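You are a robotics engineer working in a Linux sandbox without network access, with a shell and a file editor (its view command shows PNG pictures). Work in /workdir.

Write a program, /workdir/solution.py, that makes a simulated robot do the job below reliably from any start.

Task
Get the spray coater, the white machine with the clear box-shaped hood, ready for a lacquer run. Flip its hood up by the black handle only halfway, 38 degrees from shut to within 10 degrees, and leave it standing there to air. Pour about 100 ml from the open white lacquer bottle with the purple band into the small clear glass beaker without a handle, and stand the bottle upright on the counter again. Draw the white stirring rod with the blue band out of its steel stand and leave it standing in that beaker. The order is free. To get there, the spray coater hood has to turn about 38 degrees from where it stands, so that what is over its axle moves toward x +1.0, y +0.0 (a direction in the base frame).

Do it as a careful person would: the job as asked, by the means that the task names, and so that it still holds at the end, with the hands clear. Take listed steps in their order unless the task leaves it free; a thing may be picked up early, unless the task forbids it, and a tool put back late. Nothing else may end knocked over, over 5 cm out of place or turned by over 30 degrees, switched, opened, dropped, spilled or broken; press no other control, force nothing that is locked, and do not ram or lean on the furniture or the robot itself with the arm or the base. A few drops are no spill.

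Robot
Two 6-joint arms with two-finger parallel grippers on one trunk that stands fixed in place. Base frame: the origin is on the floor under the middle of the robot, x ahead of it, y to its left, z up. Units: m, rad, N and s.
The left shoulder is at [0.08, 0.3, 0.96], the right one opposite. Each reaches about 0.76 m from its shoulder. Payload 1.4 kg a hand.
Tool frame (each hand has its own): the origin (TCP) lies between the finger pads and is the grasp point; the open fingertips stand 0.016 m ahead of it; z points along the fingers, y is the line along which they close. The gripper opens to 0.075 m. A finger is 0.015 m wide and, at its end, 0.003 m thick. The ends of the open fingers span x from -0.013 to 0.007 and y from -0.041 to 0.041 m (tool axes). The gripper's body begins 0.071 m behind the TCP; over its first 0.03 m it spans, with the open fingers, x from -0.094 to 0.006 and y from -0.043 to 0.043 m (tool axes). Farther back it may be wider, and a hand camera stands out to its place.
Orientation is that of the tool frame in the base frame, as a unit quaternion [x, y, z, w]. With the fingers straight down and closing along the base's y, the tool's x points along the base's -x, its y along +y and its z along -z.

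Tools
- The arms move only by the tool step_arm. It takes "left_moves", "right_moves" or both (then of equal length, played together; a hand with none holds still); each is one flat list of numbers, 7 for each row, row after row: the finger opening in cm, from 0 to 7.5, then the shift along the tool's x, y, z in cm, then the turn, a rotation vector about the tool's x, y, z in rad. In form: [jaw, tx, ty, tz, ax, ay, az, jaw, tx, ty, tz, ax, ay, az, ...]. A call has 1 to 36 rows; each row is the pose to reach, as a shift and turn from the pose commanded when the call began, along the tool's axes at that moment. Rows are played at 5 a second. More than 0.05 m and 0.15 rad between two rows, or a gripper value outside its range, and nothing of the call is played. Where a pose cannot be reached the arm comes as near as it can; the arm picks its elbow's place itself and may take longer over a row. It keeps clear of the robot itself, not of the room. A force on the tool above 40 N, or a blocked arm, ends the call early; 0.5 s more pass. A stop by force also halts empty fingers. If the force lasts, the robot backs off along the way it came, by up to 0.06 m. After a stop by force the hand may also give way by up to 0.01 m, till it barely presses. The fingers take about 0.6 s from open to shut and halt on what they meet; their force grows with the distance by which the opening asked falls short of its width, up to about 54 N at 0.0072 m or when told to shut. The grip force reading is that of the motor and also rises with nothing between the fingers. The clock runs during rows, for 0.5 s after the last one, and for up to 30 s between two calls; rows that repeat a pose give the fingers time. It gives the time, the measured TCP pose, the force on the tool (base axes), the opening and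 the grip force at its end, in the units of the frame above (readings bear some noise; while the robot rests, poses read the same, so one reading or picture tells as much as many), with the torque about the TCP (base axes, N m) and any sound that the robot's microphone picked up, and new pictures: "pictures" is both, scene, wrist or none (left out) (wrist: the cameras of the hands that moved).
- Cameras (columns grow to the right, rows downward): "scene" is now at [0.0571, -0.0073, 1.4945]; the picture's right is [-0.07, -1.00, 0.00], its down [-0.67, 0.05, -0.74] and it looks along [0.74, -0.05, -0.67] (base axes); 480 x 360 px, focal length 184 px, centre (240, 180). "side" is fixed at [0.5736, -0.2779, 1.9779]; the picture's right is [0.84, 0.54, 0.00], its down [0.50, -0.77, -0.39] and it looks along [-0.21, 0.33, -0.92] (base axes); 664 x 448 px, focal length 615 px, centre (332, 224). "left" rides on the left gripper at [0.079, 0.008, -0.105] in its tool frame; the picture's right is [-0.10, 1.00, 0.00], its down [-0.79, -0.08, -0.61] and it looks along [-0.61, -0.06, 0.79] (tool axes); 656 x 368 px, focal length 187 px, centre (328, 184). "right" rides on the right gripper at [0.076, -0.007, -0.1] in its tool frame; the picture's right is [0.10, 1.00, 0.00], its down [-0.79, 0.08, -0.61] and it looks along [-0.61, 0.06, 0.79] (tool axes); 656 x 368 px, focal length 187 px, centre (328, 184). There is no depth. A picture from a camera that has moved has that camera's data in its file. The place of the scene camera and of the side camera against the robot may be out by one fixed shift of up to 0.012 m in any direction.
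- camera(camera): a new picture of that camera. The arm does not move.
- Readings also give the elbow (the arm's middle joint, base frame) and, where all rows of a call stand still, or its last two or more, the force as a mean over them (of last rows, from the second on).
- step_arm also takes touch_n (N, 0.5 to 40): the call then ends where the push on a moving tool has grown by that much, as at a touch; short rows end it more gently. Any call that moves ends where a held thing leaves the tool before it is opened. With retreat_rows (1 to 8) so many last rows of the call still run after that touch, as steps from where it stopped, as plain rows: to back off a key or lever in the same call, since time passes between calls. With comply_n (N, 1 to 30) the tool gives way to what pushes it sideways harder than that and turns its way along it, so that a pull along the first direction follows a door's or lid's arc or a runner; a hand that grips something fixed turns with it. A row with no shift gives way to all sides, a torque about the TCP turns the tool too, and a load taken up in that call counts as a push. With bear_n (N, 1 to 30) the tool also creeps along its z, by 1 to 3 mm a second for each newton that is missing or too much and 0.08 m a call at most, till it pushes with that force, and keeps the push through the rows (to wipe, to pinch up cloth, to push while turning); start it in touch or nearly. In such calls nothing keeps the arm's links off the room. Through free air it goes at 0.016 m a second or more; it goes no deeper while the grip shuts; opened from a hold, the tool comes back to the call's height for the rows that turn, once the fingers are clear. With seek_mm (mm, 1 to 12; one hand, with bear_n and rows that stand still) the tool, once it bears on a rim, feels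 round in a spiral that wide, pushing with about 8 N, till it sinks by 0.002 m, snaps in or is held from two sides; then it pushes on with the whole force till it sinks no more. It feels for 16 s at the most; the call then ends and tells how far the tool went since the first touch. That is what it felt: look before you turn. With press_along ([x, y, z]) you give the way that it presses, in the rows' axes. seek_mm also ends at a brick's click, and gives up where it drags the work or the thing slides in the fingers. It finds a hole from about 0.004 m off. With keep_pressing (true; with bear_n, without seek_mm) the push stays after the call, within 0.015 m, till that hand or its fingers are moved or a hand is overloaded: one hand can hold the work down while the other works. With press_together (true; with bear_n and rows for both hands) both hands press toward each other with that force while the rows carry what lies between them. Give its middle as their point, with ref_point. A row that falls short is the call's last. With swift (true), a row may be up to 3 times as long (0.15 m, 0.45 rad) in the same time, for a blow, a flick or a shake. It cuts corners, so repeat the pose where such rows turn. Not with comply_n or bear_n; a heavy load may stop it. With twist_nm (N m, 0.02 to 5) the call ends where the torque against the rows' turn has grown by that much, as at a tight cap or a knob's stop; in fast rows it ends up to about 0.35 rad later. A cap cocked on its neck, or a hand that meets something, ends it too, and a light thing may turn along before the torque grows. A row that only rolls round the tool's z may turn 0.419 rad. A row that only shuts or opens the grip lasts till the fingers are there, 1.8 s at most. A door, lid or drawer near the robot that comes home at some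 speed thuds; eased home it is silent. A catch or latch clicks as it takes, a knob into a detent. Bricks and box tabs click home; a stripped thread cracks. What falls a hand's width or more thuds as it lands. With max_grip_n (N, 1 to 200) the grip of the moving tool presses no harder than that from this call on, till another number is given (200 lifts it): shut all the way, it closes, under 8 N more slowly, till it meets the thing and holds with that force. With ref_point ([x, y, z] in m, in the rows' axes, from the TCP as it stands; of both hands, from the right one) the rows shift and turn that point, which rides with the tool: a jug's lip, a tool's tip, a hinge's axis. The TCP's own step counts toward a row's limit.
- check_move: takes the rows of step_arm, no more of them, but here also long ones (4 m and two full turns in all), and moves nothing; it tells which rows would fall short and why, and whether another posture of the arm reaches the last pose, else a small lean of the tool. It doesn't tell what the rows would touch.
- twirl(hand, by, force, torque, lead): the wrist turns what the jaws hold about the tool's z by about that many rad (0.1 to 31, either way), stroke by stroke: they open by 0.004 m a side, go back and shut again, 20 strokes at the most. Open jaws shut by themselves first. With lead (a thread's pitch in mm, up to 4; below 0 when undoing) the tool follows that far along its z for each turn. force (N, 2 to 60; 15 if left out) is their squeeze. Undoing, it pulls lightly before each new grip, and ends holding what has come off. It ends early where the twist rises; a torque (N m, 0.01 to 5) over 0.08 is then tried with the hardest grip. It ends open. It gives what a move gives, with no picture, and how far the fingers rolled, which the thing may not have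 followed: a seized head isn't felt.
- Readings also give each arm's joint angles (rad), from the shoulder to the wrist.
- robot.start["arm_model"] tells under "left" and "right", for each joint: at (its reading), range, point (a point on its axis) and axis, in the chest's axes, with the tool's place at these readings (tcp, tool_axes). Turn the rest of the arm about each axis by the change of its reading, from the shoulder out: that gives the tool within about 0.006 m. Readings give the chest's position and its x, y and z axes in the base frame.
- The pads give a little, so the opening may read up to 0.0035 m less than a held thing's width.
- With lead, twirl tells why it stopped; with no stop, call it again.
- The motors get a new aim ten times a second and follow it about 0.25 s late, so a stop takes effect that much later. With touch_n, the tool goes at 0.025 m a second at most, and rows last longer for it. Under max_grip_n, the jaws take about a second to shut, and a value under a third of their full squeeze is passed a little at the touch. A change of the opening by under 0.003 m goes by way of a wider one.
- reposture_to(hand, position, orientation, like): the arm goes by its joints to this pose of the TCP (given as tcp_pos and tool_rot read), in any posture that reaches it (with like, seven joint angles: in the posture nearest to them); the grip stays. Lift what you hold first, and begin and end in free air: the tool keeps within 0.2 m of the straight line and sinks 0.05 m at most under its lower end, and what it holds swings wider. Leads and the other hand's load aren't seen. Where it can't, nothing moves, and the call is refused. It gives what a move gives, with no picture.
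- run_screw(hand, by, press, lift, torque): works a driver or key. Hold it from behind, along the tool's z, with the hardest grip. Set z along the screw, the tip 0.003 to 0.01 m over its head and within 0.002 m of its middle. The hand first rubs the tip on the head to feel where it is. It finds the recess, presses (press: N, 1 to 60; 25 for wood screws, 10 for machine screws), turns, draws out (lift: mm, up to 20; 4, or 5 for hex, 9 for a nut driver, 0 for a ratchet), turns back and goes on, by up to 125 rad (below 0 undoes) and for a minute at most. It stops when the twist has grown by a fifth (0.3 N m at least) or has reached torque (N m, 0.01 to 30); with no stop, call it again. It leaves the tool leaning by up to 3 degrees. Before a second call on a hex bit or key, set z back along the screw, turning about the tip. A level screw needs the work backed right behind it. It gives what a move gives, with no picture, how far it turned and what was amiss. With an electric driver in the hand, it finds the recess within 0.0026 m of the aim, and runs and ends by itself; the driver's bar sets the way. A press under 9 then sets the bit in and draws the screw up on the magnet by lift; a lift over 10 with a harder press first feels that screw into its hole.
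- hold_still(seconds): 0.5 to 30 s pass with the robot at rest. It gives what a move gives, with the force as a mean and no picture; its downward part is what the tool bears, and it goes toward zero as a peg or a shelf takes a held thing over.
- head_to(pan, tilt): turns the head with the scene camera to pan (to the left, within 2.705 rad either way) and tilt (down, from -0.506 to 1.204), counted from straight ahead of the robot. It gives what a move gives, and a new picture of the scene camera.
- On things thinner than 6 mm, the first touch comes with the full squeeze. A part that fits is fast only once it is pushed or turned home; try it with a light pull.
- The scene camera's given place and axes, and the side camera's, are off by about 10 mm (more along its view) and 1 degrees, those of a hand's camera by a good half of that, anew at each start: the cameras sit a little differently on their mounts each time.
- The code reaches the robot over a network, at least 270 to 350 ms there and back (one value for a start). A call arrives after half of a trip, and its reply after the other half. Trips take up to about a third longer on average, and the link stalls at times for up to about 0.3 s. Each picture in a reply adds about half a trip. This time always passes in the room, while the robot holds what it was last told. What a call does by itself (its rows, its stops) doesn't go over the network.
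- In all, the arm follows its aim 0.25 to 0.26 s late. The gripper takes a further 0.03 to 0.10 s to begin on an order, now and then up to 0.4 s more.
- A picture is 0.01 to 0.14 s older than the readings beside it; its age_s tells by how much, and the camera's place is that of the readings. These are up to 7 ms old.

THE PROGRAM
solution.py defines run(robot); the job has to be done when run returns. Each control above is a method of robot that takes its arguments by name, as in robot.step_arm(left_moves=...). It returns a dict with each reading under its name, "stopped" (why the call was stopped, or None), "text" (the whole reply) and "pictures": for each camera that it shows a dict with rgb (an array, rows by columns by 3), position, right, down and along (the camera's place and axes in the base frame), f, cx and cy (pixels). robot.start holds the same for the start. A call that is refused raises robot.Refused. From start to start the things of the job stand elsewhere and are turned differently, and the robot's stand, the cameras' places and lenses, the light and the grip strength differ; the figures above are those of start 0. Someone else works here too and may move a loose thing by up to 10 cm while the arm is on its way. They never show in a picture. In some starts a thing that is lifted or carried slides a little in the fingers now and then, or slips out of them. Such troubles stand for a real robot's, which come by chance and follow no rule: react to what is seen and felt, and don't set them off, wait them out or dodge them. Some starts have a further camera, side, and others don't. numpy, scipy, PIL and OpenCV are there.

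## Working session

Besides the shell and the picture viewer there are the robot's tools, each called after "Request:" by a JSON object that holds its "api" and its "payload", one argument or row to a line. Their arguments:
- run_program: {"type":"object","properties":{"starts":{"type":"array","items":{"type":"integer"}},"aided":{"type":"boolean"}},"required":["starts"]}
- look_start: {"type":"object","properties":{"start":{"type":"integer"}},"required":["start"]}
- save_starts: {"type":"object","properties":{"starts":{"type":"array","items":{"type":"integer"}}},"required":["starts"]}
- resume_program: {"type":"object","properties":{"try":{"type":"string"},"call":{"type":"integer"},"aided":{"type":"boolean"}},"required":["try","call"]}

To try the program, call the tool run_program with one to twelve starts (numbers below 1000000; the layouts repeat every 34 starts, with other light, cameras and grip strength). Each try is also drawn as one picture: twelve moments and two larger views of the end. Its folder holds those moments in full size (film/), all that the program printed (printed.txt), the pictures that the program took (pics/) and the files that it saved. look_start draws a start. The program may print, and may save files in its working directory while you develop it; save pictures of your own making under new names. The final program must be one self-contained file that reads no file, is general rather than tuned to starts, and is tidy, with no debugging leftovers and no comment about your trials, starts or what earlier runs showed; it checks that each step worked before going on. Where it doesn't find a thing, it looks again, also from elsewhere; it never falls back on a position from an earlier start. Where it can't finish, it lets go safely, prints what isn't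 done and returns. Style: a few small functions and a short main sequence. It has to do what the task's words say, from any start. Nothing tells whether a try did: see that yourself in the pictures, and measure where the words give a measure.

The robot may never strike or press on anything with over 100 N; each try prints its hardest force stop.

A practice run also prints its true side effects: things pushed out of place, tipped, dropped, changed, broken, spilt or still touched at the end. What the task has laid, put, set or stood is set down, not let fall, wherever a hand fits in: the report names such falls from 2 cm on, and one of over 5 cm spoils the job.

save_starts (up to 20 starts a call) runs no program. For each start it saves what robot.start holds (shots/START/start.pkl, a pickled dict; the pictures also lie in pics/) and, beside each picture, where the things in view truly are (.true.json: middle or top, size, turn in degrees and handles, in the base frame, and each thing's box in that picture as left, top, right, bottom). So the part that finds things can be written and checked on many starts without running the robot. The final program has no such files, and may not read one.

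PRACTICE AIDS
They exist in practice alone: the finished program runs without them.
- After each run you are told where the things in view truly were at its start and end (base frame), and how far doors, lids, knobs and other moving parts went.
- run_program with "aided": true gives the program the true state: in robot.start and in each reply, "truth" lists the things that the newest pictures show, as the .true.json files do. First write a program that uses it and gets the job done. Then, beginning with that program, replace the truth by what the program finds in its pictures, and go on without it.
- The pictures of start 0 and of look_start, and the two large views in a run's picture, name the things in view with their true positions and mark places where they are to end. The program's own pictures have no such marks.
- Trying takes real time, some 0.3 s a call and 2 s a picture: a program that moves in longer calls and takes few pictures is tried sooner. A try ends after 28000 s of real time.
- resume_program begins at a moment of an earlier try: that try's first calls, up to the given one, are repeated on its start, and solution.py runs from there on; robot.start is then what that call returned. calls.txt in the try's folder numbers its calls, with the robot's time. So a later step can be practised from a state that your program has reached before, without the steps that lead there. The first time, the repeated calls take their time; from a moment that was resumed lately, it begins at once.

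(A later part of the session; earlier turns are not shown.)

```bash
cd /workdir/dev; cat s/d_plan.py s/e_hand.py
```

```text
# Balls (x, y, z, radius) that fill half of a hand, and (height, radius) that fill a carried thing.
FINGER_BALLS = np.array([(-3, 2, 10, 7), (-8, 4, -8, 12), (-4, 7, -35, 13), (-30, 7, -35, 13), (-8, 12, -62, 16),
                         (-44, 12, -60, 16), (-80, 12, -64, 16)]) / 1000
BODY_BALLS = np.array([(-18, 22, -93, 26), (-70, 22, -93, 26), (-44, 0, -125, 34), (-44, 0, -170, 40),
                       (-44, 0, -215, 50), (82, 0, -110, 22), (35, 0, -125, 15)]) / 1000
LOAD_BALLS = {"bottle": np.array([(25, 42), (55, 37), (85, 37), (120, 37), (155, 24), (178, 16)]) / 1000,
              "rod": np.c_[np.linspace(0, ROD_L, 11), np.full(11, 0.008)]}


# Boxes from the coater's place: the counter, the coater, its neighbours, and the clutter in front of those.
FIXED_BOXES = [((-0.2, -2, -1), (1, 2, 0)), ((0.012, -0.168, 0), (0.33, 0.168, 0.09)),
               ((0.04, 0.2, 0), (1, 2, 0.25)), ((0.1, -2, 0), (1, -0.17, 0.27)),
               ((-0.12, 0.36, 0), (1, 2, 0.05)), ((-0.15, 0.45, 0), (1, 2, 0.15)), ((-0.09, -2, 0), (1, -0.315, 0.03))]
HOOD_BOXES = [((0.032, -0.162, 0.09), (0.32, 0.162, 0.27)), ((-0.005, -0.055, 0.193), (0.035, 0.055, 0.203))]
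# The loose things as posts (radius, height).
POSTS = {"bottle": [(BOTTLE_R, 0.15), (0.017, BOTTLE_H)], "beaker": [(BEAKER_R + 0.003, BEAKER_H)],
         "stand": [(0.028, 0.008), (0.01, STAND_H)], "rod": [(0.005, ROD_L + 0.01)]}


class Grip:
    """How a long thing sits in a hand: its lower end in the tool's frame, and the hand's pitch when it is upright."""

    def __init__(self, name, height, pitch, jaw):
        self.name, self.pitch, self.jaw = name, pitch, jaw
        self.foot = -height * self.axis

    @property
    def axis(self):
        return Z @ tool(0, self.pitch)

    def pose(self, foot, azimuth, lean=np.eye(3)):
        """The hand's pose that puts the thing's lower end there."""
        R = lean @ tool(azimuth, self.pitch)
        return foot - R @ self.foot, R


def backed(pose, distance):
    return pose[0] - distance * pose[1][:, 2], pose[1]


def box(points, low, high):
    outside = np.maximum(np.array(low) - points, points - np.array(high))
    return np.linalg.norm(np.maximum(outside, 0), axis=-1) + np.minimum(outside.max(-1), 0)


def post(points, radius, height):
    return box(np.stack([np.hypot(points[..., 0], points[..., 1]), points[..., 2]], -1), (-1, -1), (radius, height))


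def distances(places, hood, points):
    """From points to the trunk, the counter, the machines and the loose things."""
    at = points - places["coater"]
    on_hood = (at - HINGE) @ turn(Y, hood) + HINGE
    found = {"fixed": np.min([post(points, 0.07, 1.6)] + [box(at, *corners) for corners in FIXED_BOXES], 0),
             "hood": np.min([box(on_hood, *corners) for corners in HOOD_BOXES], 0)}
    for name, posts in POSTS.items():
        if name in places:
            found[name] = np.min([post(points - places[name], *size) for size in posts], 0)
    return found


class Arm:
    """An arm's joints. The methods take many poses at once."""

    def __init__(self, start, side):
        model = start["arm_model"][side]
        free = np.ptp(model["range"], axis=1) > 0
        self.at, self.span, self.points, self.axes = (np.array(model[key])[free]
                                                      for key in ("at", "range", "point", "axis"))
        self.chest, self.tcp, self.tool = start["chest position"], model["tcp"], np.transpose(model["tool_axes"])

    def forward(self, q):
        """Position, orientation and how both change with each joint."""
        M, t, pivots, hinges = np.tile(np.eye(3), (len(q), 1, 1)), self.chest, [], []
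        for point, axis, angle in zip(self.points, self.axes, (q - self.at).T):
            pivots.append(M @ point + t)
            hinges.append(M @ axis)
            M = M @ rot(angle[:, None] * axis)
            t = pivots[-1] - M @ point
        p, hinges = M @ self.tcp + t, np.stack(hinges, 1)
        return p, M @ self.tool, np.concatenate([np.cross(hinges, p[:, None] - np.stack(pivots, 1)), 0.2 * hinges], -1)

    def solve(self, p, R):
        """The joint angles, and the room (m) left to their ends and to a stretched elbow: below zero out of reach."""
        q = np.tile(self.at, (len(p), 1))
        for _ in range(20):
            at, S, J = self.forward(q)
            error = np.c_[p - at, 0.2 * rotvec(R @ S.swapaxes(1, 2))]
            step = np.linalg.solve(J @ J.swapaxes(1, 2) + 1e-4 * np.eye(6), J @ error[..., None])[..., 0]
            q = np.clip(q + step / np.maximum(1, np.abs(step).max(1, keepdims=True) / 0.4), *self.span.T)
        elbow = 0.066 * np.maximum(q[:, 2] - 0.25, 0) ** 2
        room = np.c_[0.15 * (q - self.span[:, 0]), 0.15 * (self.span[:, 1] - q), elbow]
        return q, room.min(1) - 3 * np.linalg.norm(error, axis=1)

    def strain(self, p, R, forces):
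        """The aims under which the soft joints stand at these poses and push with these forces (N)."""
        q = self.solve(p, R)[0]
        torques = (self.forward(q)[2][..., :3] * forces[:, None]).sum(-1)
        return self.forward(q + torques / STIFFNESS)[:2]


def best(options, margins, purpose=None):
    """The option that keeps farthest from things and from the joints' ends, over the fewest poses."""
    rated = [(margins(*option), option) for option in options]
    room, option = min(rated, key=lambda pair: (np.exp(-pair[0] / 0.006) + 0.001).sum())
    if purpose: note("plan", purpose, [getattr(o, "side", getattr(o, "pitch", o)) for o in option if not isinstance(o, (list, tuple))], "room", round(1000 * room.min()))  #DEV
    if purpose and room.min() < 0:
        raise Trouble(f"there is no room to {purpose}")
    return option


class Trouble(Exception):
    """A step did not go as planned."""


class Blocked(Trouble):
    """The arm could not follow its aim."""


class Hand:
    """One arm. It is given poses in the room; its camera tells how its readings differ from those."""

    def __init__(self, bench, side):
        self.bench, self.robot, self.side = bench, bench.robot, side
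        self.arm, self.sign = Arm(self.robot.start, side), 1 if side == "left" else -1
        self.shift, self.twist, self.doubt = np.zeros(3), np.eye(3), 8
        self.jaw, self.grip = OPEN, None
        self.read(self.robot.start)
        self.aim = self.p, self.R
        view = View(self.robot.start["pictures"][side])
        view.p, view.R = self.R.T @ (view.p - self.p), self.R.T @ view.R
        self.camera = view.p + search(partial(finger_score, view), np.zeros(3), [0.02] * 3, 0.002)[1], view.R

    def read(self, reply):
        self.p = np.array(reply[f"{self.side}_tcp_pos"])
        self.R = Rotation.from_quat(reply[f"{self.side}_tool_rot"]).as_matrix()
        self.opening, self.joints = reply[f"{self.side}_opening"], reply[f"{self.side}_joint angles"]

    @property
    def pose(self):
        return self.p + self.shift, self.twist @ self.R

    @property
    def lag(self):
        """How far the soft arm is commanded beyond where it is."""
        return self.aim[0] - self.p, self.aim[1] @ self.R.T

    def by_rows(self, aims, **options):
        p, R = self.aim
        rows = [float(v) for q, S in aims for v in (100 * self.jaw, *100 * (q - p) @ R, *rotvec(R.T @ S))]
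        return self.send(self.robot.step_arm, **{f"{self.side}_moves": rows}, **options)

    def by_joints(self, aim):
        return self.send(self.robot.reposture_to, hand=self.side, position=aim[0].tolist(), like=self.joints,
                         orientation=Rotation.from_matrix(aim[1]).as_quat().tolist())

    def send(self, control, **arguments):
        try:
            reply = control(**arguments)
        except self.robot.Refused as refusal:
            note("REFUSED", refusal)  #DEV
            raise Trouble(refusal) from None
        self.read(reply)
        return reply

    def advance(self, aims, **options):
        """Sends the first of these aims, and returns those with the reply.
        An arm that sags far under its load goes by its joints, as rows would end as if it were blocked."""
        if self.grip and self.lag[0][2] - self.shift[2] > 0.05:
            with suppress(Trouble):
                return aims[:1], self.by_joints(aims[0])
        return aims[:36], self.by_rows(aims[:36], **options)

    def play(self, aims, **options):
        """Goes through these aims, and keeps track of the last one that the arm has taken."""
        while aims:
            lag = self.lag
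            part, reply = self.advance(aims, **options)
            aims, short = aims[len(part):], re.search(r"as far as the arm can: rows? (\d+)", reply["text"])
            self.aim = (self.p, self.R) if reply["stopped"] else part[int(short[1]) - 1 if short else -1]
            trace(self, reply)  #DEV
            if self.grip and self.opening < self.grip.jaw / 2:
                grip, self.grip = self.grip, None
                self.let_go(min(grip.jaw + 0.02, OPEN))
                raise Trouble(f"the {grip.name} slipped out of the fingers")
            if reply["stopped"]:
                reply = self.handle_stop(reply["stopped"], part[-1], *lag)
            elif short:
                raise Trouble(f"the {self.side} arm fell short")
        return reply

    def handle_stop(self, why, goal, lag, sag):
        """A stop puts the aim at the hand, and a loaded arm then sinks: it is given a known aim again.
        Where only the load's sag was taken for a block, the move goes on."""
        if self.grip:
            sagged = "blocked;" in why and np.linalg.norm(goal[0] - lag - self.p) < 0.06
            aim = goal if sagged else (self.p + lag, sag @ self.R)
            reply, self.aim = self.by_joints(aim), aim
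            trace(self, reply)  #DEV
            if sagged:
                return reply
        raise (Blocked if "blocked" in why else Trouble)(why)

    def move(self, *way, pace=0.02, loose=False):
        """Through these poses at pace (m a row). Unless loose, the arm's present lag is made up for."""
        lag, sag = (np.zeros(3), np.eye(3)) if loose else self.lag
        aims = [(p - self.shift + lag, sag @ self.twist.T @ R) for p, R in way]
        self.play(between([self.aim] + aims, pace, 3.3 * pace))

    def nudge(self, start, end):
        """Moves the aim by the small step between these poses, which the joints follow more evenly than a move."""
        self.play([(self.aim[0] + end[0] - start[0], end[1] @ start[1].T @ self.aim[1])])

    def set_jaw(self, jaw, force=200):
        self.jaw = jaw
        self.play([self.aim] * 3, max_grip_n=force)

    def margins(self, way, grip=None, jaw=None, skip=()):
        """For each pose, the room (m) that is left to things or, counted alike, to the joints' ends."""
        p, R = map(np.array, zip(*way))
        half = np.r_[FINGER_BALLS + (0, (grip.jaw if jaw is None else jaw) / 2, 0, 0), BODY_BALLS]
        balls = np.r_[half, half * (1, -1, 1, 1)]
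        if grip:
            shape, skip = LOAD_BALLS[grip.name], (*skip, grip.name)
            balls = np.r_[balls, np.c_[grip.foot + shape[:, :1] * grip.axis, shape[:, 1]]]
        points = p[:, None] + balls[:, :3] @ R.transpose(0, 2, 1)
        found = distances(self.bench.places, self.bench.hood, points)
        gaps = np.min([d - balls[:, 3] for name, d in found.items() if name not in skip], (0, 2))
        return np.minimum(gaps, self.arm.solve(p - self.shift, self.twist.T @ R)[1])

    def travel(self, goal):
        """To the goal: straight, or drawn back and raised where things are in the way."""
        def margins(*way):
            return self.margins(between([self.pose, *way], 0.02, 0.15), self.grip, self.jaw) + allowance

        allowance = np.maximum(0.005 - self.margins([self.pose], self.grip, self.jaw), 0)
        ways = [[goal]]
        for x, z in product((1, 0.42, 0.36, 0.3), (0, 1.1, 1.17, 1.25)):
            via = [(np.array([min(p[0], x), p[1], max(p[2], z)]), R) for p, R in (self.pose, goal)]
            ways += [[*through, goal] for through in (via, via[:1], via[1:])]
        self.move(*best(ways, margins, "move"), pace=0.02 if self.grip else 0.04, loose=not self.grip)

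    def park(self):
        """Out of the head's view of the counter."""
        x, pitch = (0.34, self.grip.pitch) if self.grip else (0.25, 45)
        goal = np.array([x, 0.41 * self.sign, 1.08]), tool(0, pitch)
        if np.linalg.norm(self.pose[0] - goal[0]) > 0.05:
            self.travel(goal)
            self.shift = np.zeros(3)
            if not self.grip and np.linalg.norm(self.lag[0]) > 0.012:
                self.aim = self.p, self.R

    def picture(self):
        """A picture at rest, with its camera in the tool's frame."""
        pictures = self.play([self.aim], pictures="wrist")["pictures"]
        view = View((pictures or self.robot.camera(camera=self.side)["pictures"])[self.side])
        view.p, view.R = self.camera
        return view

    def look(self, settle=True):
        """A picture with its camera in the room. To settle is to correct the hand's pose by it."""
        view = self.picture()
        if self.grip and self.grip.name == "bottle":
            self.check_grip(view)
        if settle:
            view.R = self.pose[1] @ self.camera[1]
            self.twist, self.doubt = view.level(self.doubt) @ self.twist, 4
        p, R = self.pose
        view.p, view.R = p + R @ self.camera[0], R @ self.camera[1]
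        if settle:
            self.shift = self.shift + self.bench.register(view)
        note("look", self.side, "shift", 1000 * self.shift, "twist", np.degrees(rotvec(self.twist)))  #DEV
        return view

    def check_grip(self, view):
        """Follows the bottle where it slides or turns between the fingers."""
        grip = self.grip
        height = -grip.foot @ grip.axis

        def placed(fits):
            axis = -np.sin(10 * fits[:, 2:]) * Z - np.cos(10 * fits[:, 2:]) * X
            return fits[:, :1] * X + fits[:, 1:2] * Z - height * axis, axis

        def likeness(fits):
            return held_bottle_score(view, *placed(fits)) - 2 * np.linalg.norm(fits - guess, axis=1)

        guess = np.r_[(grip.foot + height * grip.axis)[::2], np.radians(grip.pitch) / 10]
        score, fit = search(likeness, guess, (0.024, 0.014, 0.024), 0.002)
        note("held", round(float(score), 2), 1000 * placed(fit[None])[0][0], np.degrees(10 * fit[2]).round(1))  #DEV
        if score > 0.36:
            grip.foot, grip.pitch = placed(fit[None])[0][0], np.degrees(10 * fit[2])

    def let_go(self, jaw, away=0.075):
        """Takes the strain off the arm, opens and draws back."""
        p, R = self.pose
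        self.move((p, R), pace=0.01, loose=True)
        self.grip = None
        self.set_jaw(jaw)
        self.move(backed((p, R), 0.01), backed((p, R), away), pace=0.012, loose=True)


class Bench:
    """The robot's hands, and where it has seen the things."""

    def __init__(self, robot):
        self.robot, self.places, self.hood, self.level, self.tried = robot, {}, 0, 0, set()
        self.hands = [Hand(self, side) for side in ("left", "right")]

    @property
    def free_hands(self):
        return [hand for hand in self.hands if not hand.grip]

    def head_views(self):
        for pan, tilt in ((0, 0.8), (0.35, 0.9), (-0.35, 0.9)):
            view = View(self.robot.head_to(pan=pan, tilt=tilt)["pictures"]["scene"])
            view.level()
            yield view

    def find_coater(self):
        for view in self.head_views():
            _, place = search(partial(coater_score, view), np.array([0.65, 0, COUNTER]), (0.2, 0.45, 0), 0.005)
            score, place = search(partial(coater_score, view), place, (0.04, 0.02, 0.04), 0.004)
            if score > 0.4:
                self.places["coater"] = np.r_[place[:2], COUNTER]
                return
        raise Trouble("the spray coater could not be found")

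    def register(self, view):
        """Shifts the view's camera so that it sees the coater at its place, and returns the shift."""
        score, place = search(partial(coater_score, view), self.places["coater"], [0.045] * 3, 0.003)
        note("coater", round(float(score), 2))  #DEV
        shift = (self.places["coater"] - place) * (score > 0.3)
        view.p = view.p + shift
        return shift

    def views(self):
        for view in self.head_views():
            self.register(view)
            yield view
        for hand in self.hands:
            if not hand.grip:
                hand.travel((np.array([0.3, 0.15 * hand.sign, 1.16]), tool(-15 * hand.sign, 50)))
            view = hand.look()
            hand.park()
            yield view

    def believes(self, name, place, strength):
        """A faint match counts only where the thing was expected."""
        expected = name in self.places and np.linalg.norm(place - self.places[name]) < 0.012
        return strength > (0.75 if expected else 1)

    def spot(self, view, names):
        """Seeks these things all over the counter and returns those that it saw."""
        seen = set()
        if "hood" in names:
            score, (angle,) = search(partial(hood_score, view, self.places["coater"]), np.array([38.0]), [42], 0.25)
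            note("spot hood", round(float(score), 2), angle.round(1))  #DEV
            if score > 0.5:
                self.hood = angle
                seen.add("hood")
        for name in names & set(FROM_ABOVE):
            model, least = FROM_ABOVE[name]
            middle = self.places["coater"] * (1, 0, 1) - 0.08 * X
            score, place = search(partial(model, view), middle, (0.13, 0.45, 0), 0.004)
            note("spot", name, round(float(score), 2), 1000 * place)  #DEV
            if self.believes(name, place, score / least):
                self.places[name] = place
                seen.add(name)
        if "rod" in seen:
            self.places["stand"] = self.places["rod"]
        return seen

    def find(self, name, view, spans=(0.11, 0.11, 0.018), sights=FROM_CLOSE):
        """Corrects a thing's place by a hand's view."""
        (model, least), expected = sights[name], self.places[name]
        score, place = search(partial(model, view), expected, spans, 0.003)
        note("find", name, round(float(score), 2), 1000 * (place - expected))  #DEV
        if not self.believes(name, place, score / least):
            raise Trouble(f"the {name} is no longer where it was")
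        self.places[name] = place
        if np.linalg.norm((place - expected)[:2]) > 0.035:
            raise Trouble(f"the {name} has been moved")

    def survey(self, *needed):
        """Looks for all things, with the hands out of the way, and from elsewhere too for the needed ones."""
        for hand in self.hands:
            hand.park()
        missing = {"hood", *FROM_ABOVE} - {hand.grip.name for hand in self.hands if hand.grip}
        for view in self.views():
            missing -= self.spot(view, missing)
            if not missing & set(needed):
                return
        raise Trouble(f"the {' and the '.join(missing & set(needed))} could not be found")

    def handle(self, angle):
        return self.places["coater"] + HINGE + turn(Y, angle) @ (HANDLE - HINGE)
```

```bash
cd /workdir/dev; cat s/f_steps.py; cat devlog.py; cat build.sh; cat st.sh ns.py wp.py
```

```text
def unfold(bench):
    """Lifts the hands from beside the counter and looks over it."""
    for hand in bench.hands:
        hand.move((np.array([0.26, hand.p[1], 1.0]), tool(0, 85)), pace=0.04, loose=True)
    bench.find_coater()
    bench.survey()


def hood_pose(hand, angle, shut, raised, roll):
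    """A hand on the near half of the handle. Its azimuth and pitch change with the angle, so as to stay in reach."""
    azimuth, pitch = shut + np.subtract(raised, shut) * angle / HOOD_ANGLE
    return hand.bench.handle(angle) + 0.018 * hand.sign * Y, turn(Y, pitch) @ tool(azimuth * hand.sign, 0, roll)


def hood_margins(hand, *posture):
    way = [hood_pose(hand, angle, *posture) for angle in np.linspace(hand.bench.hood, HOOD_ANGLE + 2, 5)]
    return hand.margins([backed(way[0], distance) for distance in (0.11, 0.07, 0.03)] + way, jaw=0.035, skip=["hood"])


def swing_hood(hand, *posture):
    """Turns the hood in strokes. Each ends with the hand just bearing it, and the readings then tell its angle."""
    bench, hinge = hand.bench, hand.bench.places["coater"] + HINGE

    def bearing():
        x, _, z = hand.pose[0] - hinge
        return np.degrees(np.arctan2(z, -x))

    def aims(angles, push):
        p, R = map(np.array, zip(*[hood_pose(hand, angle, *posture) for angle in angles]))
        return list(zip(*hand.arm.strain(p - hand.shift, hand.twist.T @ R, push * unit(np.cross(Y, p - hinge)))))

    hand.shift = hood_pose(hand, bench.hood, *posture)[0] - hand.p
    zero, drag = bearing() - bench.hood, HOOD_DRAG
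    for _ in range(7):
        stroke = np.clip(HOOD_ANGLE + 1 - bench.hood, -13.5, 13.5)
        angles = bench.hood + stroke * np.array([0, 0.25, 0.5, 0.75, 1, 1, 1, 1])
        way = aims(angles, HOOD_WEIGHT + np.sign(stroke) * drag) + aims(angles[-1:], HOOD_WEIGHT)
        with suppress(Blocked):  # the soft arm may fall far behind its aim; the next stroke goes on from there
            hand.play(between([hand.aim] + way, 0.012, 0.04))
        bench.hood = bearing() - zero
        note("hood", bench.hood.round(1), "aim", angles[-1].round(1), "drag", drag)  #DEV
        if abs(HOOD_ANGLE - bench.hood) < 3 or hand.opening < 0.005:
            return
        drag += 1.5 * (np.sign(stroke) * (angles[-1] - bench.hood) > 2)


def raise_hood(bench):
    """raise the hood halfway"""
    bench.survey("hood")
    if abs(bench.hood - HOOD_ANGLE) < 5:
        return
    if bottle_in_the_way(bench):
        pour_lacquer(bench)
    shut, raised = product((0, 12), (0, 12, 24)), product((-25, -12), (-10, -18))
    hand, *posture = best(product(bench.free_hands, shut, raised, (90, -90)), hood_margins, "reach the handle")
    hand.jaw, grasp = 0.035, hood_pose(hand, bench.hood, *posture)
    hand.travel(backed(grasp, 0.11))
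    for distance in (0.055, 0.004):
        hand.look()
        hand.move(backed(grasp, distance), pace=0.012)
    try:
        hand.set_jaw(0, force=35)
        if not 0.005 < hand.opening < 0.02:
            raise Trouble("the fingers missed the handle")
        swing_hood(hand, *posture)
    finally:
        hand.set_jaw(0.032)
        p, R = hand.pose
        away = unit(R[:, 2] * (-1, -1, 0)) + 0.15 * Z
        hand.move((p + 0.004 * Z, R), (p + 0.004 * Z + 0.08 * away, R), pace=0.007, loose=True)
    bench.survey("hood")
    if abs(bench.hood - HOOD_ANGLE) > 5:
        raise Trouble(f"the hood stands at {bench.hood:.0f} degrees")


def pour_pose(bench, grip, tilt, azimuth, side):
    """The bottle tips sideways from the hand, clear above the beaker's rim, and its lip comes down over the beaker."""
    toward, tilts = azimuth + 82 * side, (0, 30, 45, 58, 72, 88)
    along = np.interp(tilt, tilts, (-0.1, -0.06, -0.03, -0.017, -0.012, -0.012))
    above = np.interp(tilt, tilts, (0.2, 0.18, 0.15, 0.09, 0.071, 0.065))
    lip = bench.places["beaker"] + along * heading(toward) + (BEAKER_H + above) * Z
    lean = turn(heading(toward + 90), tilt)
    return grip.pose(lip - lean @ (BOTTLE_H * Z + NECK_R * heading(toward)), azimuth, lean)


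def reach_margins(hand, grip, place, azimuth, rise=0.06):
    """For the way in to a standing thing, and up with it."""
    grasp = grip.pose(place, azimuth)
    way = [backed(grasp, d) for d in (0.13, 0.09, 0.05, 0.02, 0)] + [grip.pose(place + rise * Z, azimuth)]
    liking = 0.005 if (grip.name, hand, azimuth) in hand.bench.tried else 1
    return np.r_[hand.margins(way, jaw=OPEN, skip=[grip.name]), liking]


def take(hand, grip, azimuth, jaw, stops, lift=0.0):
    """Closes in on a standing thing, looking at it from each stop, and grips it."""
    def grasp():
        return grip.pose(hand.bench.places[grip.name] + lift * Z, azimuth)

    hand.bench.tried.add((grip.name, hand, azimuth))
    hand.jaw = jaw
    hand.travel(backed(grasp(), stops[0]))
    for stop in (*stops[1:], 0):
        hand.bench.find(grip.name, hand.look())
        hand.move(backed(grasp(), stop), pace=0.012)
    hand.set_jaw(0)
    if abs(hand.opening - grip.jaw) > 0.006:
        hand.let_go(jaw)
        raise Trouble(f"the fingers missed the {grip.name}")
    hand.grip = grip


def pour_margins(hand, grip, *posture):
    return hand.margins([pour_pose(hand.bench, grip, tilt, *posture) for tilt in (0, 30, 45, 58, 75, 90)], grip)


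def pour_posture(hand, grip, purpose=None):
    return best(product([hand], [grip], range(-72, 73, 8), (1, -1)), pour_margins, purpose)[2:]


def pour(bench, hand):
    """Tips the bottle a little at a time while the hand's camera watches the lacquer rise."""
    def pose(tilt):
        return pour_pose(bench, hand.grip, tilt, *posture)

    posture, tilt, rise = pour_posture(hand, hand.grip, "pour"), 0, 0
    hand.travel(pose(0))
    try:
        for tilt in (0, 30, 45, 58):
            hand.move(pose(tilt))
        view = hand.look()
        bench.find("beaker", view)
        bench.level = lacquer_level(view, bench.places["beaker"])
        while bench.level + rise / 2 < LEVEL - 0.0005:
            step = 2.2 if not bench.level else 0.8 * (rise < 0.0018)
            tilt += step
            if tilt > 100:
                raise Trouble("the bottle is empty")
            if not bench.level or np.linalg.norm((pose(tilt)[0] - hand.pose[0])[:2]) > 0.009:
                hand.move(pose(tilt), pace=0.012)
            elif step:
                hand.nudge(pose(tilt - step), pose(tilt))
            view = hand.look(settle=False)
            if not lacquer_level(view, bench.places["beaker"]):  # lacquer bends the light that shows its bottom
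                bench.find("beaker", view, (0.009, 0.009, 0))
            rise = lacquer_level(view, bench.places["beaker"]) - bench.level
            note("tilt", round(tilt, 1), "level", round(1000 * (bench.level + rise), 1))  #DEV
            if rise < -0.008:
                raise Trouble("the lacquer in the beaker is no longer seen")
            bench.level += rise
    finally:
        for back in (65, 45, 30, 0):
            if back < tilt and hand.grip:
                hand.move(pose(back), pace=0.03)


def clear_of_hood(bench, place):
    """The nearest place where the rising hood passes a bottle."""
    x, y, _ = place - bench.places["coater"]
    return place - max(x + 0.065, 0) * (abs(y) < 0.21 and bench.hood < 25) * X


def bottle_in_the_way(bench):
    place = bench.places.get("bottle")
    return place is not None and (place - clear_of_hood(bench, place))[0] > 0.015


def put_bottle(bench, hand, azimuth):
    """Stands the bottle where it stood, or as near to it as there is room."""
    def has_room(place):
        for_bottle = hand.margins([grip.pose(place + 0.03 * Z, azimuth)], grip)
        return min(*for_bottle, *reach_margins(hand, grip, place, azimuth)) > 0

    grip = hand.grip
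    places = [clear_of_hood(bench, bench.places["bottle"] + aside * Y) for aside in (0, -0.05, 0.05, -0.1, 0.1)]
    place = bench.places["bottle"] = next(filter(has_room, places), places[0])
    hand.travel(grip.pose(place + 0.04 * Z, azimuth))
    hand.look(settle=False)
    for height in (0.025, 0.012):
        hand.move(grip.pose(place + height * Z, azimuth), pace=0.01)
    hand.move(grip.pose(place - 0.004 * Z, azimuth), pace=0.006, loose=True)
    hand.let_go(OPEN)


def pour_lacquer(bench):
    """pour 100 ml of lacquer into the beaker and stand the bottle upright again"""
    bench.survey("bottle", "beaker")
    if bench.level > LEVEL - 0.005:
        return

    def reaching(hand, grip, azimuth):
        return reach_margins(hand, grip, bench.places["bottle"], azimuth)

    def margins(hand, grip, azimuth):
        liking = 0.1 if grip is grips[0] else 0.008
        return np.r_[reaching(hand, grip, azimuth), pour_margins(hand, grip, *pour_posture(hand, grip)), liking]

    grips = Grip("bottle", 0.08, 20, 2 * BOTTLE_R), Grip("bottle", 0.105, 9, 2 * BOTTLE_R)
    plans = [best(product([hand], [grip], range(-70, 71, 10)), reaching) for hand in bench.free_hands for grip in grips]
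    hand, grip, azimuth = best(plans, margins, "take the bottle and pour")
    take(hand, grip, azimuth, OPEN, (0.13, 0.06))
    errors = hand.shift, hand.twist
    try:
        for _ in range(2):
            hand.move(grip.pose(bench.places["bottle"] + 0.055 * Z, azimuth), pace=0.012)
        hand.look(settle=False)
        persist(pour, bench, hand)
    finally:
        if hand.grip:
            hand.shift, hand.twist = errors
            persist(put_bottle, bench, hand, azimuth)
    bench.survey("bottle")


def dip_rod(bench, hand):
    """Looks at the beaker, lowers the rod into it with a lean toward the hand, and lets go."""
    grip = hand.grip

    def dipping(azimuth, lean):
        way = (0, 0.125), (0.0002, 0.08), (0.0007, 0.025), (0.0008, 0.002)
        return [grip.pose(bench.places["beaker"] + along * lean * heading(azimuth) + height * Z, azimuth,
                          turn(heading(azimuth + 90), -lean)) for along, height in way]

    def watching(azimuth, back, height):
        return grip.pose(bench.places["beaker"] - back * heading(azimuth) + height * Z, azimuth)

    def margins(azimuth, lean, *lookout):
        room = np.r_[hand.margins([watching(azimuth, *lookout)], grip),
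                     hand.margins(dipping(azimuth, lean), jaw=0.03, skip=["rod"])]
        return room - 0.0005 * (lean - 12) - 0.1 * (lookout[1] - 0.035)

    options = [(azimuth, lean, *lookout) for azimuth, lean, lookout in
               product(range(-60, 61, 15), (12, 22), ((0.13, 0.035), (0.16, 0.05), (0.22, 0.11)))]
    azimuth, lean, *lookout = best(options, margins, "put the rod into the beaker")
    hand.travel(watching(azimuth, *lookout))
    view = hand.look()  #DEV
    bench.find("beaker", view, sights=FROM_ABOVE)  #DEV
    note("LEVEL", round(1000 * lacquer_level(view, bench.places["beaker"]), 1))  #DEV
    #FINAL bench.find("beaker", hand.look(), sights=FROM_ABOVE)
    hand.travel(dipping(azimuth, lean)[0])
    for pose in dipping(azimuth, lean):
        hand.move(pose, pace=0.012)
    hand.let_go(0.03, away=0.11)
    bench.places["rod"] = bench.places["beaker"] - 0.075 * heading(azimuth)


def lay_rod(bench, hand):
    """Lowers the leaning rod onto a free part of the counter, where it turns in the fingers till it lies flat."""
    def laying(x, y, azimuth):
        return [(bench.places["coater"] + (x, y, height), tool(azimuth, pitch))
                for height, pitch in ((0.17, 50), (0.13, 60), (0.075, 60), (0.022, 68))]

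    flat = Grip("rod", 0.14, 68 - 90, 2 * ROD_R)
    options = product((-0.11, -0.09), np.arange(-0.3, 0.4, 0.04), range(-60, 61, 15))
    way = laying(*best(options, lambda *option: hand.margins(laying(*option), flat), "lay the rod down"))
    hand.travel(way[0])
    for pose in (*way, way[-1]):
        hand.move(pose, pace=0.008)
    hand.let_go(0.03)


def check_rod(bench, hand):
    """Looks for the rod in the beaker, if need be also from a little to the side."""
    p, R = hand.pose
    for aside in (0, 0.05 * hand.sign):
        hand.travel((p + aside * Y, R))
        score, _ = search(partial(leaning_rod_score, hand.look(), bench.places["beaker"]),
                          np.array([-0.03, 0, 0.18, 0]), (0.06, 0.09, 0.021, 0.025), (0.012, 0.003, 0.003, 0.005))
        note("leaning", round(float(score), 2), 1000 * _)  #DEV
        if score > 0.5:
            return
    raise Trouble("the rod is not seen in the beaker")


def stand_rod(bench):
    """stand the stirring rod in the beaker"""
    def margins(hand, azimuth):
        return reach_margins(hand, grip, bench.places["rod"], azimuth, 0.11)

    bench.survey("rod", "beaker")
    grip = Grip("rod", 0.14, 38, 2 * ROD_R)
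    hand, azimuth = best(product(bench.free_hands, range(-60, 61, 15)), margins, "reach the rod")
    take(hand, grip, azimuth, 0.045, (0.13, 0.07), 0.008)
    foot = hand.pose[0] + hand.pose[1] @ grip.foot
    for height in (0.02, 0.05, 0.1):
        hand.move(grip.pose(foot + height * Z, azimuth), pace=0.01)
    try:
        persist(dip_rod, bench, hand)
    finally:
        if hand.grip:
            persist(lay_rod, bench, hand)
    check_rod(bench, hand)


def persist(step, bench, *others):
    """Tries a step up to four times while the hands hold what they held, with a new look in between."""
    free_hands = bench.free_hands
    for _ in range(3):
        try:
            return step(bench, *others)
        except Trouble as trouble:
            note("TROUBLE", trouble)  #DEV
            if bench.free_hands != free_hands:
                raise
            print(f"Trying again, as {trouble}.")
            bench.survey()
    return step(bench, *others)


def attempt(step, bench):
    try:
        persist(step, bench)
    except Trouble as trouble:
        print(f"Not done: {step.__doc__}, as {trouble}.")


def run(robot):
    robot = Logged(robot)  #DEV
    bench = Bench(robot)
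    try:
        unfold(bench)
    except Trouble as trouble:
        print(f"Nothing is done, as {trouble}.")
        return
    for step in (raise_hood, pour_lacquer, stand_rod, raise_hood):
        attempt(step, bench)
    robot.dump()  #DEV


import pickle, sys, time, traceback
np.set_printoptions(precision=1, suppress=True, linewidth=200)
NOTES, LOG = [], []
def where():
    f = sys._getframe(2); names = []
    while f and f.f_code.co_name != 'run':
        if f.f_code.co_name not in ('play', 'call', '<lambda>', 'advance', 'send', 'by_rows', 'by_joints'): names.append(f.f_code.co_name)
        f = f.f_back
    return '/'.join(names[::-1])
def note(*a): NOTES.append('      ' + ' '.join(str(x) for x in a))
def trace(h, r):
    NOTES.append('%3d t%.0f %s %s p%s lag%s sag%s op%.1f %s' % (len(LOG), r['t'], where() + ('*' if h.robot.last == 'reposture_to' else ''), h.side[0], (1000 * h.p).round().astype(int), (1000 * h.lag[0]).round().astype(int), np.degrees(rotvec(h.lag[1])), 1000 * h.opening,
        (r['stopped'] or '') + ''.join(l for l in r['text'].split('\n') if 'as far as' in l or 'sound' in l or 'heard' in l)))
class Logged:
    def __init__(s, robot):
        s.robot = robot; s.start = robot.start; s.Refused = robot.Refused; LOG.append(('start', robot.start)); s.t0 = time.process_time()
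    def __getattr__(s, n):
        def call(**k):
            try: r = getattr(s.robot, n)(**k)
            except Exception: s.dump(); raise
            s.last = n; LOG.append((where(), r)); return r
        return call
    def dump(s):
        pickle.dump(LOG, open('log.pkl', 'wb')); open('notes.txt', 'w').write('\n'.join(NOTES) + '\ncpu %.0f\n' % (time.process_time() - s.t0))
#!/bin/bash
cd /workdir/dev
if [ "$1" = final ]; then cat s/*.py | grep -v '#DEV' | sed 's/#FINAL //' > ../solution.py; else cat s/*.py devlog.py $1 > ../solution.py; fi
python3 -m py_compile ../solution.py && wc -l ../solution.py
#!/bin/bash
# st.sh BATCH: one line for each run
for d in /workdir/runs/$1_*; do r=$(basename $d); echo "$r L$(( ${r#*start} % 34 )) lv $(grep LEVEL $d/notes.txt | awk '{print $2}' | tr '\n' ' ') lean $(grep leaning $d/notes.txt | awk '{print $2}' | tr '\n' ' ') held $(grep ' held ' $d/notes.txt | awk '{print $2}' | sort -n | head -1) tilts $(grep -c ' tilt ' $d/notes.txt) stops $(grep -c 'stopped' $d/notes.txt) heard $(grep -c -e heard -e sound $d/notes.txt) minroom $(grep -o 'room -\?[0-9]*' $d/notes.txt | awk '{print $2}' | sort -n | head -1) $(cat $d/printed.txt | tr '\n' ' ')"; done
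import sys,re
# compact summary of the notes of runs
for run in sys.argv[1:]:
    print('==',run); out=[]; lv=[]
    for l in open(f'../runs/{run}/notes.txt'):
        l=l.rstrip()
        m=re.match(r'\s*(\d+) t\d+ (\S+)',l)
        if m:
            last=m[1]
            if 'stopped' in l or 'heard' in l or 'as far' in l: out.append('!'+last+' '+m[2][-30:]+l[l.index(' op'):][:60])
            continue
        w=l.split()
        if not w: continue
        if w[0]=='tilt': lv.append(f'{w[1]}:{w[3]}'); continue
        if w[0]=='LEVEL': out.append('LV '+' '.join([x for x in lv if not x.endswith(':0')])+' => '+w[1]); lv=[]
        elif w[0] in('hood','leaning','TROUBLE','cpu'): out.append(last+':'+' '.join(w)[:60])
        elif w[0]=='plan' and w[1]!='move': out.append(' '.join(w))
        elif w[0]=='find' and (float(w[2])<.5 or max(abs(float(x)) for x in re.findall(r'-?\d+\.\d*',l)[1:])>8): out.append(last+':'+' '.join(w[1:]))
    print(' | '.join(out))
# wp.py COLS run:i run:i ... -> wrist/scene pictures of log entries (notes index)
import sys
from mont import *
ims=[]; C={}
for a in sys.argv[2:]:
    run,i=a.split(':'); L=C.setdefault(run,None) or loadlog(run); C[run]=L
    w,r=L[int(i)-1]; k,p=list(r['pictures'].items())[0]; im=p['rgb'] if k=='scene' else p['rgb'][::-1,::-1]
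    im=np.ascontiguousarray(im); cv2.putText(im,a[-12:],(4,14),0,0.5,(255,255,0),1); ims.append(im)
save('/tmp/a.png',mont(ims,int(sys.argv[1])))
```

```bash
cd /workdir/dev; grep -n -e held -e tilt -e TROUBLE -e stopped -e 'find ' ../runs/032_start228391/notes.txt | cut -c1-200 | head -80; sed -n 1,200p mont.py; cat lib.py
```

```text
28:      find bottle 0.72 [-13.3   1.1  20.1]
33:      find bottle 0.65 [  9.6   1.1 -21.9]
39:      held 0.33 [98.  0. 32.] 19.8
67:      held 0.31 [99.1  0.  34.2] 21.6
70:      find beaker 0.76 [1.9 6.5 6.6]
73:      held 0.3 [99.3  0.  32.7] 20.4
75:      find beaker 0.74 [0.6 1.1 0. ]
76:      tilt 60.2 level 0
79:      held 0.3 [79.5  0.  25.3] 20.4
81:      find beaker 0.69 [-0.4  0.6  0. ]
82:      tilt 62.4 level 0
85:      held 0.32 [83.7  0.  28. ] 22.2
87:      find beaker 0.71 [0.4 0.7 0. ]
88:      tilt 64.6 level 0
91:      held 0.32 [85.  0. 29.] 22.9
93:      find beaker 0.73 [-0.2 -0.2  0. ]
94:      tilt 66.8 level 0
98:      held 0.32 [78.6  0.  22.6] 19.2
100:      find beaker 0.69 [-0.4  0.6  0. ]
101:      tilt 69.0 level 0
105:      held 0.34 [80.4  0.  23.8] 19.9
107:      find beaker 0.74 [0. 0. 0.]
108:      tilt 71.2 level 0
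112:      held 0.31 [83.2  0.  28. ] 22.2
114:      find beaker 0.72 [0.  1.1 0. ]
115:      tilt 73.4 level 0
118:      held 0.31 [83.2  0.  28. ] 22.2
120:      find beaker 0.59 [ 0.  -0.2  0. ]
121:      tilt 75.6 level 0
125:      held 0.33 [82.7  0.  28. ] 22.1
127:      tilt 77.8 level 4.0
129:      held 0.33 [83.1  0.  28.1] 22.2
131:      tilt 77.8 level 4.0
134:      held 0.32 [84.5  0.  28.8] 22.7
136:      tilt 78.6 level 7.5
138:      held 0.32 [84.4  0.  29.5] 23.0
140:      find beaker 0.48 [0.6 5.4 0. ]
141:      tilt 78.6 level 2.0
144:      held 0.32 [100.    0.   34.4] 21.4
146:      tilt 79.4 level 5.5
148:      held 0.32 [82.3  0.  26.3] 21.3
150:      tilt 79.4 level 8.0
152:      held 0.32 [100.7   0.   33.9] 21.4
154:      tilt 79.4 level 8.0
157:      held 0.33 [81.1  0.  26.1] 21.0
159:      tilt 80.2 level 8.0
162:      held 0.34 [100.    0.   33.7] 21.1
164:      tilt 81.0 level 7.0
167:      held 0.33 [81.2  0.  26.8] 21.4
169:      tilt 81.8 level 11.5
171:      held 0.33 [100.    0.   34.8] 21.7
173:      tilt 81.8 level 14.0
175:      held 0.34 [82.   0.  27.1] 21.7
177:      tilt 81.8 level 14.5
180:      held 0.36 [99.3  0.  33.9] 21.4
182:      tilt 82.6 level 15.0
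187:      held 0.39 [99.4  0.  34.4] 21.6
189:      tilt 83.4 level 24.5
191:      held 0.4 [99.2  0.  34. ] 21.5
193:      tilt 83.4 level 26.5
195:      held 0.39 [99.2  0.  34. ] 21.5
197:      tilt 83.4 level 29.5
211:      held 0.37 [99.7  0.  35.7] 22.4
238:141 t194 attempt/persist/raise_hood/swing_hood l p[ 566  145 1160] lag[0 0 0] sag[0. 0. 0.] op9.8 stopped in row 29 (left hand): the arm was blocked (hand on something outside); the commanded pose
269:      find rod 0.68 [ 4.1 -3.6 -0.2]
274:      find rod 0.68 [ 2.7  0.9 -0.2]
286:      find beaker 0.43 [-9.2  0.2  5.6]
import pickle,sys,cv2,numpy as np
def load(s): return pickle.load(open(f'/workdir/shots/{s}/start.pkl','rb'))
def mont(ims,cols):
    h=max(i.shape[0] for i in ims); w=max(i.shape[1] for i in ims)
    rows=(len(ims)+cols-1)//cols
    M=np.zeros((rows*h,cols*w,3),np.uint8)
    for k,i in enumerate(ims):
        r,c=divmod(k,cols); M[r*h:r*h+i.shape[0],c*w:c*w+i.shape[1]]=i
    return M
def save(n,im): cv2.imwrite(n,im[...,::-1])
def rd(p): return cv2.imread(p)[...,::-1]
def runmont(run,names,cols=3,out='/tmp/a.png',flip=True,scale=1):
    ims=[]
    for n in names:
        im=rd(f'/workdir/runs/{run}/pics/{n}.png')
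        if flip and ('left' in n or 'right' in n): im=im[::-1,::-1]
        im=np.ascontiguousarray(cv2.resize(im,None,fx=scale,fy=scale,interpolation=cv2.INTER_CUBIC))
        cv2.putText(im,n,(4,14),0,0.5,(255,255,0),1); ims.append(im)
    save(out,mont(ims,cols))
def proj(c,P):
    d=np.asarray(P,float)-c['position']; z=d@c['along']
    return np.stack([c['cx']+c['f']*(d@c['right'])/z,c['cy']+c['f']*(d@c['down'])/z],-1)
def circle(c,r,n=48):
    a=np.linspace(0,2*np.pi,n+1); return np.array(c)+r*np.c_[np.cos(a),np.sin(a),0*a]
def poly(im,uv,s,col=(0,255,0),off=0.0):
    cv2.polylines(im,[np.round(((uv+off)*s-0.5)*16).astype(np.int32)],False,col,1,cv2.LINE_AA,4)
def up(im,s): return np.ascontiguousarray(cv2.resize(im,None,fx=s,fy=s,interpolation=cv2.INTER_CUBIC))
def loadlog(run): return pickle.load(open(f'/workdir/runs/{run}/log.pkl','rb'))
exec(open('/workdir/solution.py').read())
from mont import *
import glob
def mk(o):
    v=View.__new__(View); v.rgb,v.p,v.R,v.f,v.centre,v.channels=o['rgb'],o['p'],o['R'],o['f'],o['centre'],{}; return v
def dots(im,v,st,S,col):
    for q in v.project(st)[0]: cv2.circle(im,tuple(((q+.5)*S).round().astype(int).tolist()),1,col,-1)
def crop2(o,S=2):
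    v=mk(o); im=up(v.rgb,S); P=o['place'][None]; lv=lacquer_level(v,o['place'])
    for st,col in [(around(v,P,lv,0.0325,(1,3),16),(0,255,0)),(around(v,P,0.001,0.0335,(-1,1),16),(255,0,0))]+[(s,(255,255,0)) for s in outline(v,P,(.005,.065),.0343,8)]: dots(im,v,st,S,col)
    c=((v.project(o['place']+0.015*Z))*S).astype(int); im=cv2.copyMakeBorder(im,300,300,300,300,0)
    im=np.ascontiguousarray(im[c[1]+300-140:c[1]+300+140,c[0]+300-160:c[0]+300+160][::-1,::-1])
    cv2.putText(im,'%d: %.1f %s'%(o['i'],1000*lv,(1000*o['place']).round()),(4,14),0,0.5,(255,255,0),1); return im
```

```bash
cd /workdir/dev; awk '/pour_lacquer/{f=1} f' ../runs/032_start228391/notes.txt | head -70 | cut -c1-210
```

```text
 10 t26 attempt/persist/raise_hood/pour_lacquer/take/travel/move l p[ 442    0 1026] lag[ 4 -3 -1] sag[-0.3  0.  -0. ] op74.8 
 11 t28 attempt/persist/raise_hood/pour_lacquer/take/look/picture l p[ 442    0 1026] lag[ 3 -3 -2] sag[-0.2  0.   0. ] op74.8 
      coater 0.29
      look left shift [0. 0. 0.] twist [ 5.2  2.7 -1.5]
      find bottle 0.72 [-13.3   1.1  20.1]
 12 t32 attempt/persist/raise_hood/pour_lacquer/take/move l p[ 498   -2 1020] lag[ 3 -2 -1] sag[-0.4 -0.2 -0.2] op74.8 
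 13 t33 attempt/persist/raise_hood/pour_lacquer/take/look/picture l p[ 498   -2 1021] lag[ 3 -2 -2] sag[-0.4 -0.2 -0.2] op74.8 
      coater 0.34
      look left shift [ 15.   -1.  -20.1] twist [ 5.   2.8 -1.6]
      find bottle 0.65 [  9.6   1.1 -21.9]
 14 t37 attempt/persist/raise_hood/pour_lacquer/take/move l p[549   0 998] lag[ 3 -2 -2] sag[-0.2 -0.3  0. ] op74.8 
 15 t38 attempt/persist/raise_hood/pour_lacquer/take/set_jaw l p[549   0 999] lag[ 3 -2 -2] sag[-0.2 -0.3  0. ] op68.9 
 16 t41 attempt/persist/raise_hood/pour_lacquer/move l p[ 550    0 1029] lag[ 2 -1 22] sag[-1.7 -2.4  0.3] op69.0 
 17 t42 attempt/persist/raise_hood/pour_lacquer/move l p[ 548    0 1031] lag[ 4 -1 45] sag[-3.8 -5.4  0.8] op69.0 
 18 t43 attempt/persist/raise_hood/pour_lacquer/look/picture* l p[ 548    1 1031] lag[ 3 -1 45] sag[-3.9 -5.4  0.7] op69.0 
      held 0.33 [98.  0. 32.] 19.8
      look left shift [ 15.   -1.  -20.1] twist [ 5.   2.8 -1.6]
      plan pour ['left', 20, 8, 1] room 21
      plan move [] room 23
 20 t46 attempt/persist/raise_hood/pour_lacquer/persist/pour/travel/move* l p[ 532    0 1042] lag[ 4 -1 44] sag[-4.3 -5.6  1.4] op69.0 
 21 t47 attempt/persist/raise_hood/pour_lacquer/persist/pour/travel/move* l p[ 515   -1 1052] lag[ 4  0 43] sag[-4.5 -5.6  1.3] op69.0 
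 22 t48 attempt/persist/raise_hood/pour_lacquer/persist/pour/travel/move* l p[ 501   -2 1066] lag[ 3  2 39] sag[-4.4 -5.3  1.3] op69.0 
 23 t49 attempt/persist/raise_hood/pour_lacquer/persist/pour/travel/move* l p[ 485   -2 1076] lag[ 2  1 39] sag[-4.5 -5.2  1.4] op69.0 
 24 t50 attempt/persist/raise_hood/pour_lacquer/persist/pour/travel/move* l p[ 469   -2 1089] lag[ 3  2 36] sag[-4.4 -5.   1.6] op69.0 
 25 t51 attempt/persist/raise_hood/pour_lacquer/persist/pour/travel/move* l p[ 454   -3 1099] lag[ 2  3 36] sag[-4.4 -4.7  1.6] op69.0 
 26 t52 attempt/persist/raise_hood/pour_lacquer/persist/pour/travel/move* l p[ 438   -3 1109] lag[ 2  3 36] sag[-4.6 -4.7  1.6] op69.0 
 27 t53 attempt/persist/raise_hood/pour_lacquer/persist/pour/travel/move* l p[ 423   -4 1118] lag[ 2  3 37] sag[-4.8 -4.7  1.6] op69.0 
 28 t54 attempt/persist/raise_hood/pour_lacquer/persist/pour/travel/move* l p[ 406   -4 1125] lag[ 2  4 40] sag[-5.3 -4.9  1.8] op69.0 
 29 t56 attempt/persist/raise_hood/pour_lacquer/persist/pour/travel/move* l p[ 419    6 1129] lag[ 5  2 31] sag[-4.7 -4.6  2. ] op69.0 
 30 t56 attempt/persist/raise_hood/pour_lacquer/persist/pour/travel/move* l p[ 433   18 1131] lag[ 7 -1 25] sag[-4.  -4.4  1.8] op69.0 
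 31 t58 attempt/persist/raise_hood/pour_lacquer/persist/pour/travel/move l p[ 450   27 1124] lag[ 6 -1 28] sag[-4.3 -4.9  2.1] op69.0 
 32 t58 attempt/persist/raise_hood/pour_lacquer/persist/pour/move l p[ 451   28 1111] lag[ 7  0 24] sag[-3.9 -4.4  2. ] op69.0 
 33 t61 attempt/persist/raise_hood/pour_lacquer/persist/pour/move l p[ 454   18 1086] lag[ 5 -2 46] sag[-7.4 -6.3  1.2] op69.0 
 34 t62 attempt/persist/raise_hood/pour_lacquer/persist/pour/move* l p[ 452   19 1088] lag[ 6 -2 46] sag[-7.3 -6.5  1.1] op69.0 
 35 t63 attempt/persist/raise_hood/pour_lacquer/persist/pour/move* l p[ 452   21 1088] lag[ 6 -3 48] sag[-7.5 -6.7  1. ] op69.0 
 36 t64 attempt/persist/raise_hood/pour_lacquer/persist/pour/move* l p[ 453   23 1090] lag[ 5 -3 50] sag[-7.9 -6.6  0.7] op69.0 
 37 t65 attempt/persist/raise_hood/pour_lacquer/persist/pour/move* l p[ 452   24 1091] lag[ 5 -2 51] sag[-8.1 -6.8  0.7] op69.0 
 38 t66 attempt/persist/raise_hood/pour_lacquer/persist/pour/move* l p[ 453   26 1091] lag[ 4 -2 52] sag[-8.1 -6.8  0.5] op69.0 
 39 t67 attempt/persist/raise_hood/pour_lacquer/persist/pour/move* l p[ 452   26 1081] lag[ 5 -2 54] sag[-8.5 -7.4  0.7] op69.0 
 40 t68 attempt/persist/raise_hood/pour_lacquer/persist/pour/move* l p[ 452   27 1073] lag[ 4 -3 55] sag[-8.5 -7.2  0.6] op69.0 
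 41 t69 attempt/persist/raise_hood/pour_lacquer/persist/pour/move* l p[ 451   27 1066] lag[ 5 -3 53] sag[-8.3 -7.3  0.3] op69.0 
 42 t70 attempt/persist/raise_hood/pour_lacquer/persist/pour/move* l p[ 451   27 1063] lag[ 5 -4 49] sag[-8.3 -6.5  0.2] op69.0 
 43 t72 attempt/persist/raise_hood/pour_lacquer/persist/pour/look/picture* l p[ 451   27 1062] lag[ 5 -4 49] sag[-8.3 -6.5  0.2] op69.0 
      held 0.31 [99.1  0.  34.2] 21.6
      coater 0.18
      look left shift [ 15.   -1.  -20.1] twist [ 4.7  2.9 -1.8]
      find beaker 0.76 [1.9 6.5 6.6]
 45 t75 attempt/persist/raise_hood/pour_lacquer/persist/pour/move* l p[ 454   31 1064] lag[ 5 -3 52] sag[-8.  -7.2  0.3] op69.0 
 46 t76 attempt/persist/raise_hood/pour_lacquer/persist/pour/look/picture* l p[ 455   31 1064] lag[ 5 -3 53] sag[-8.1 -7.3  0.3] op69.0 
      held 0.3 [99.3  0.  32.7] 20.4
      look left shift [ 15.   -1.  -20.1] twist [ 4.7  2.9 -1.8]
      find beaker 0.74 [0.6 1.1 0. ]
      tilt 60.2 level 0
 48 t78 attempt/persist/raise_hood/pour_lacquer/persist/pour/move* l p[ 456   31 1067] lag[ 4 -2 53] sag[-8.1 -7.3  0.4] op69.0 
 49 t79 attempt/persist/raise_hood/pour_lacquer/persist/pour/look/picture* l p[ 456   31 1067] lag[ 4 -3 53] sag[-8.1 -7.3  0.4] op68.9 
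      held 0.3 [79.5  0.  25.3] 20.4
      look left shift [ 15.   -1.  -20.1] twist [ 4.7  2.9 -1.8]
      find beaker 0.69 [-0.4  0.6  0. ]
      tilt 62.4 level 0
 51 t81 attempt/persist/raise_hood/pour_lacquer/persist/pour/move* l p[ 455   31 1068] lag[ 3 -2 54] sag[-8.5 -7.1  0.3] op68.9 
 52 t82 attempt/persist/raise_hood/pour_lacquer/persist/pour/look/picture* l p[ 455   31 1068] lag[ 3 -2 54] sag[-7.9 -7.3  0.2] op68.9 
      held 0.32 [83.7  0.  28. ] 22.2
      look left shift [ 15.   -1.  -20.1] twist [ 4.7  2.9 -1.8]
      find beaker 0.71 [0.4 0.7 0. ]
      tilt 64.6 level 0
 54 t84 attempt/persist/raise_hood/pour_lacquer/persist/pour/move* l p[ 456   32 1069] lag[ 1 -1 55] sag[-8.2 -7.4 -0.1] op68.9 
 55 t85 attempt/persist/raise_hood/pour_lacquer/persist/pour/look/picture* l p[ 455   32 1068] lag[ 2 -2 56] sag[-8.2 -7.4 -0.1] op68.9 
      held 0.32 [85.  0. 29.] 22.9
      look left shift [ 15.   -1.  -20.1] twist [ 4.7  2.9 -1.8]
      find beaker 0.73 [-0.2 -0.2  0. ]
```

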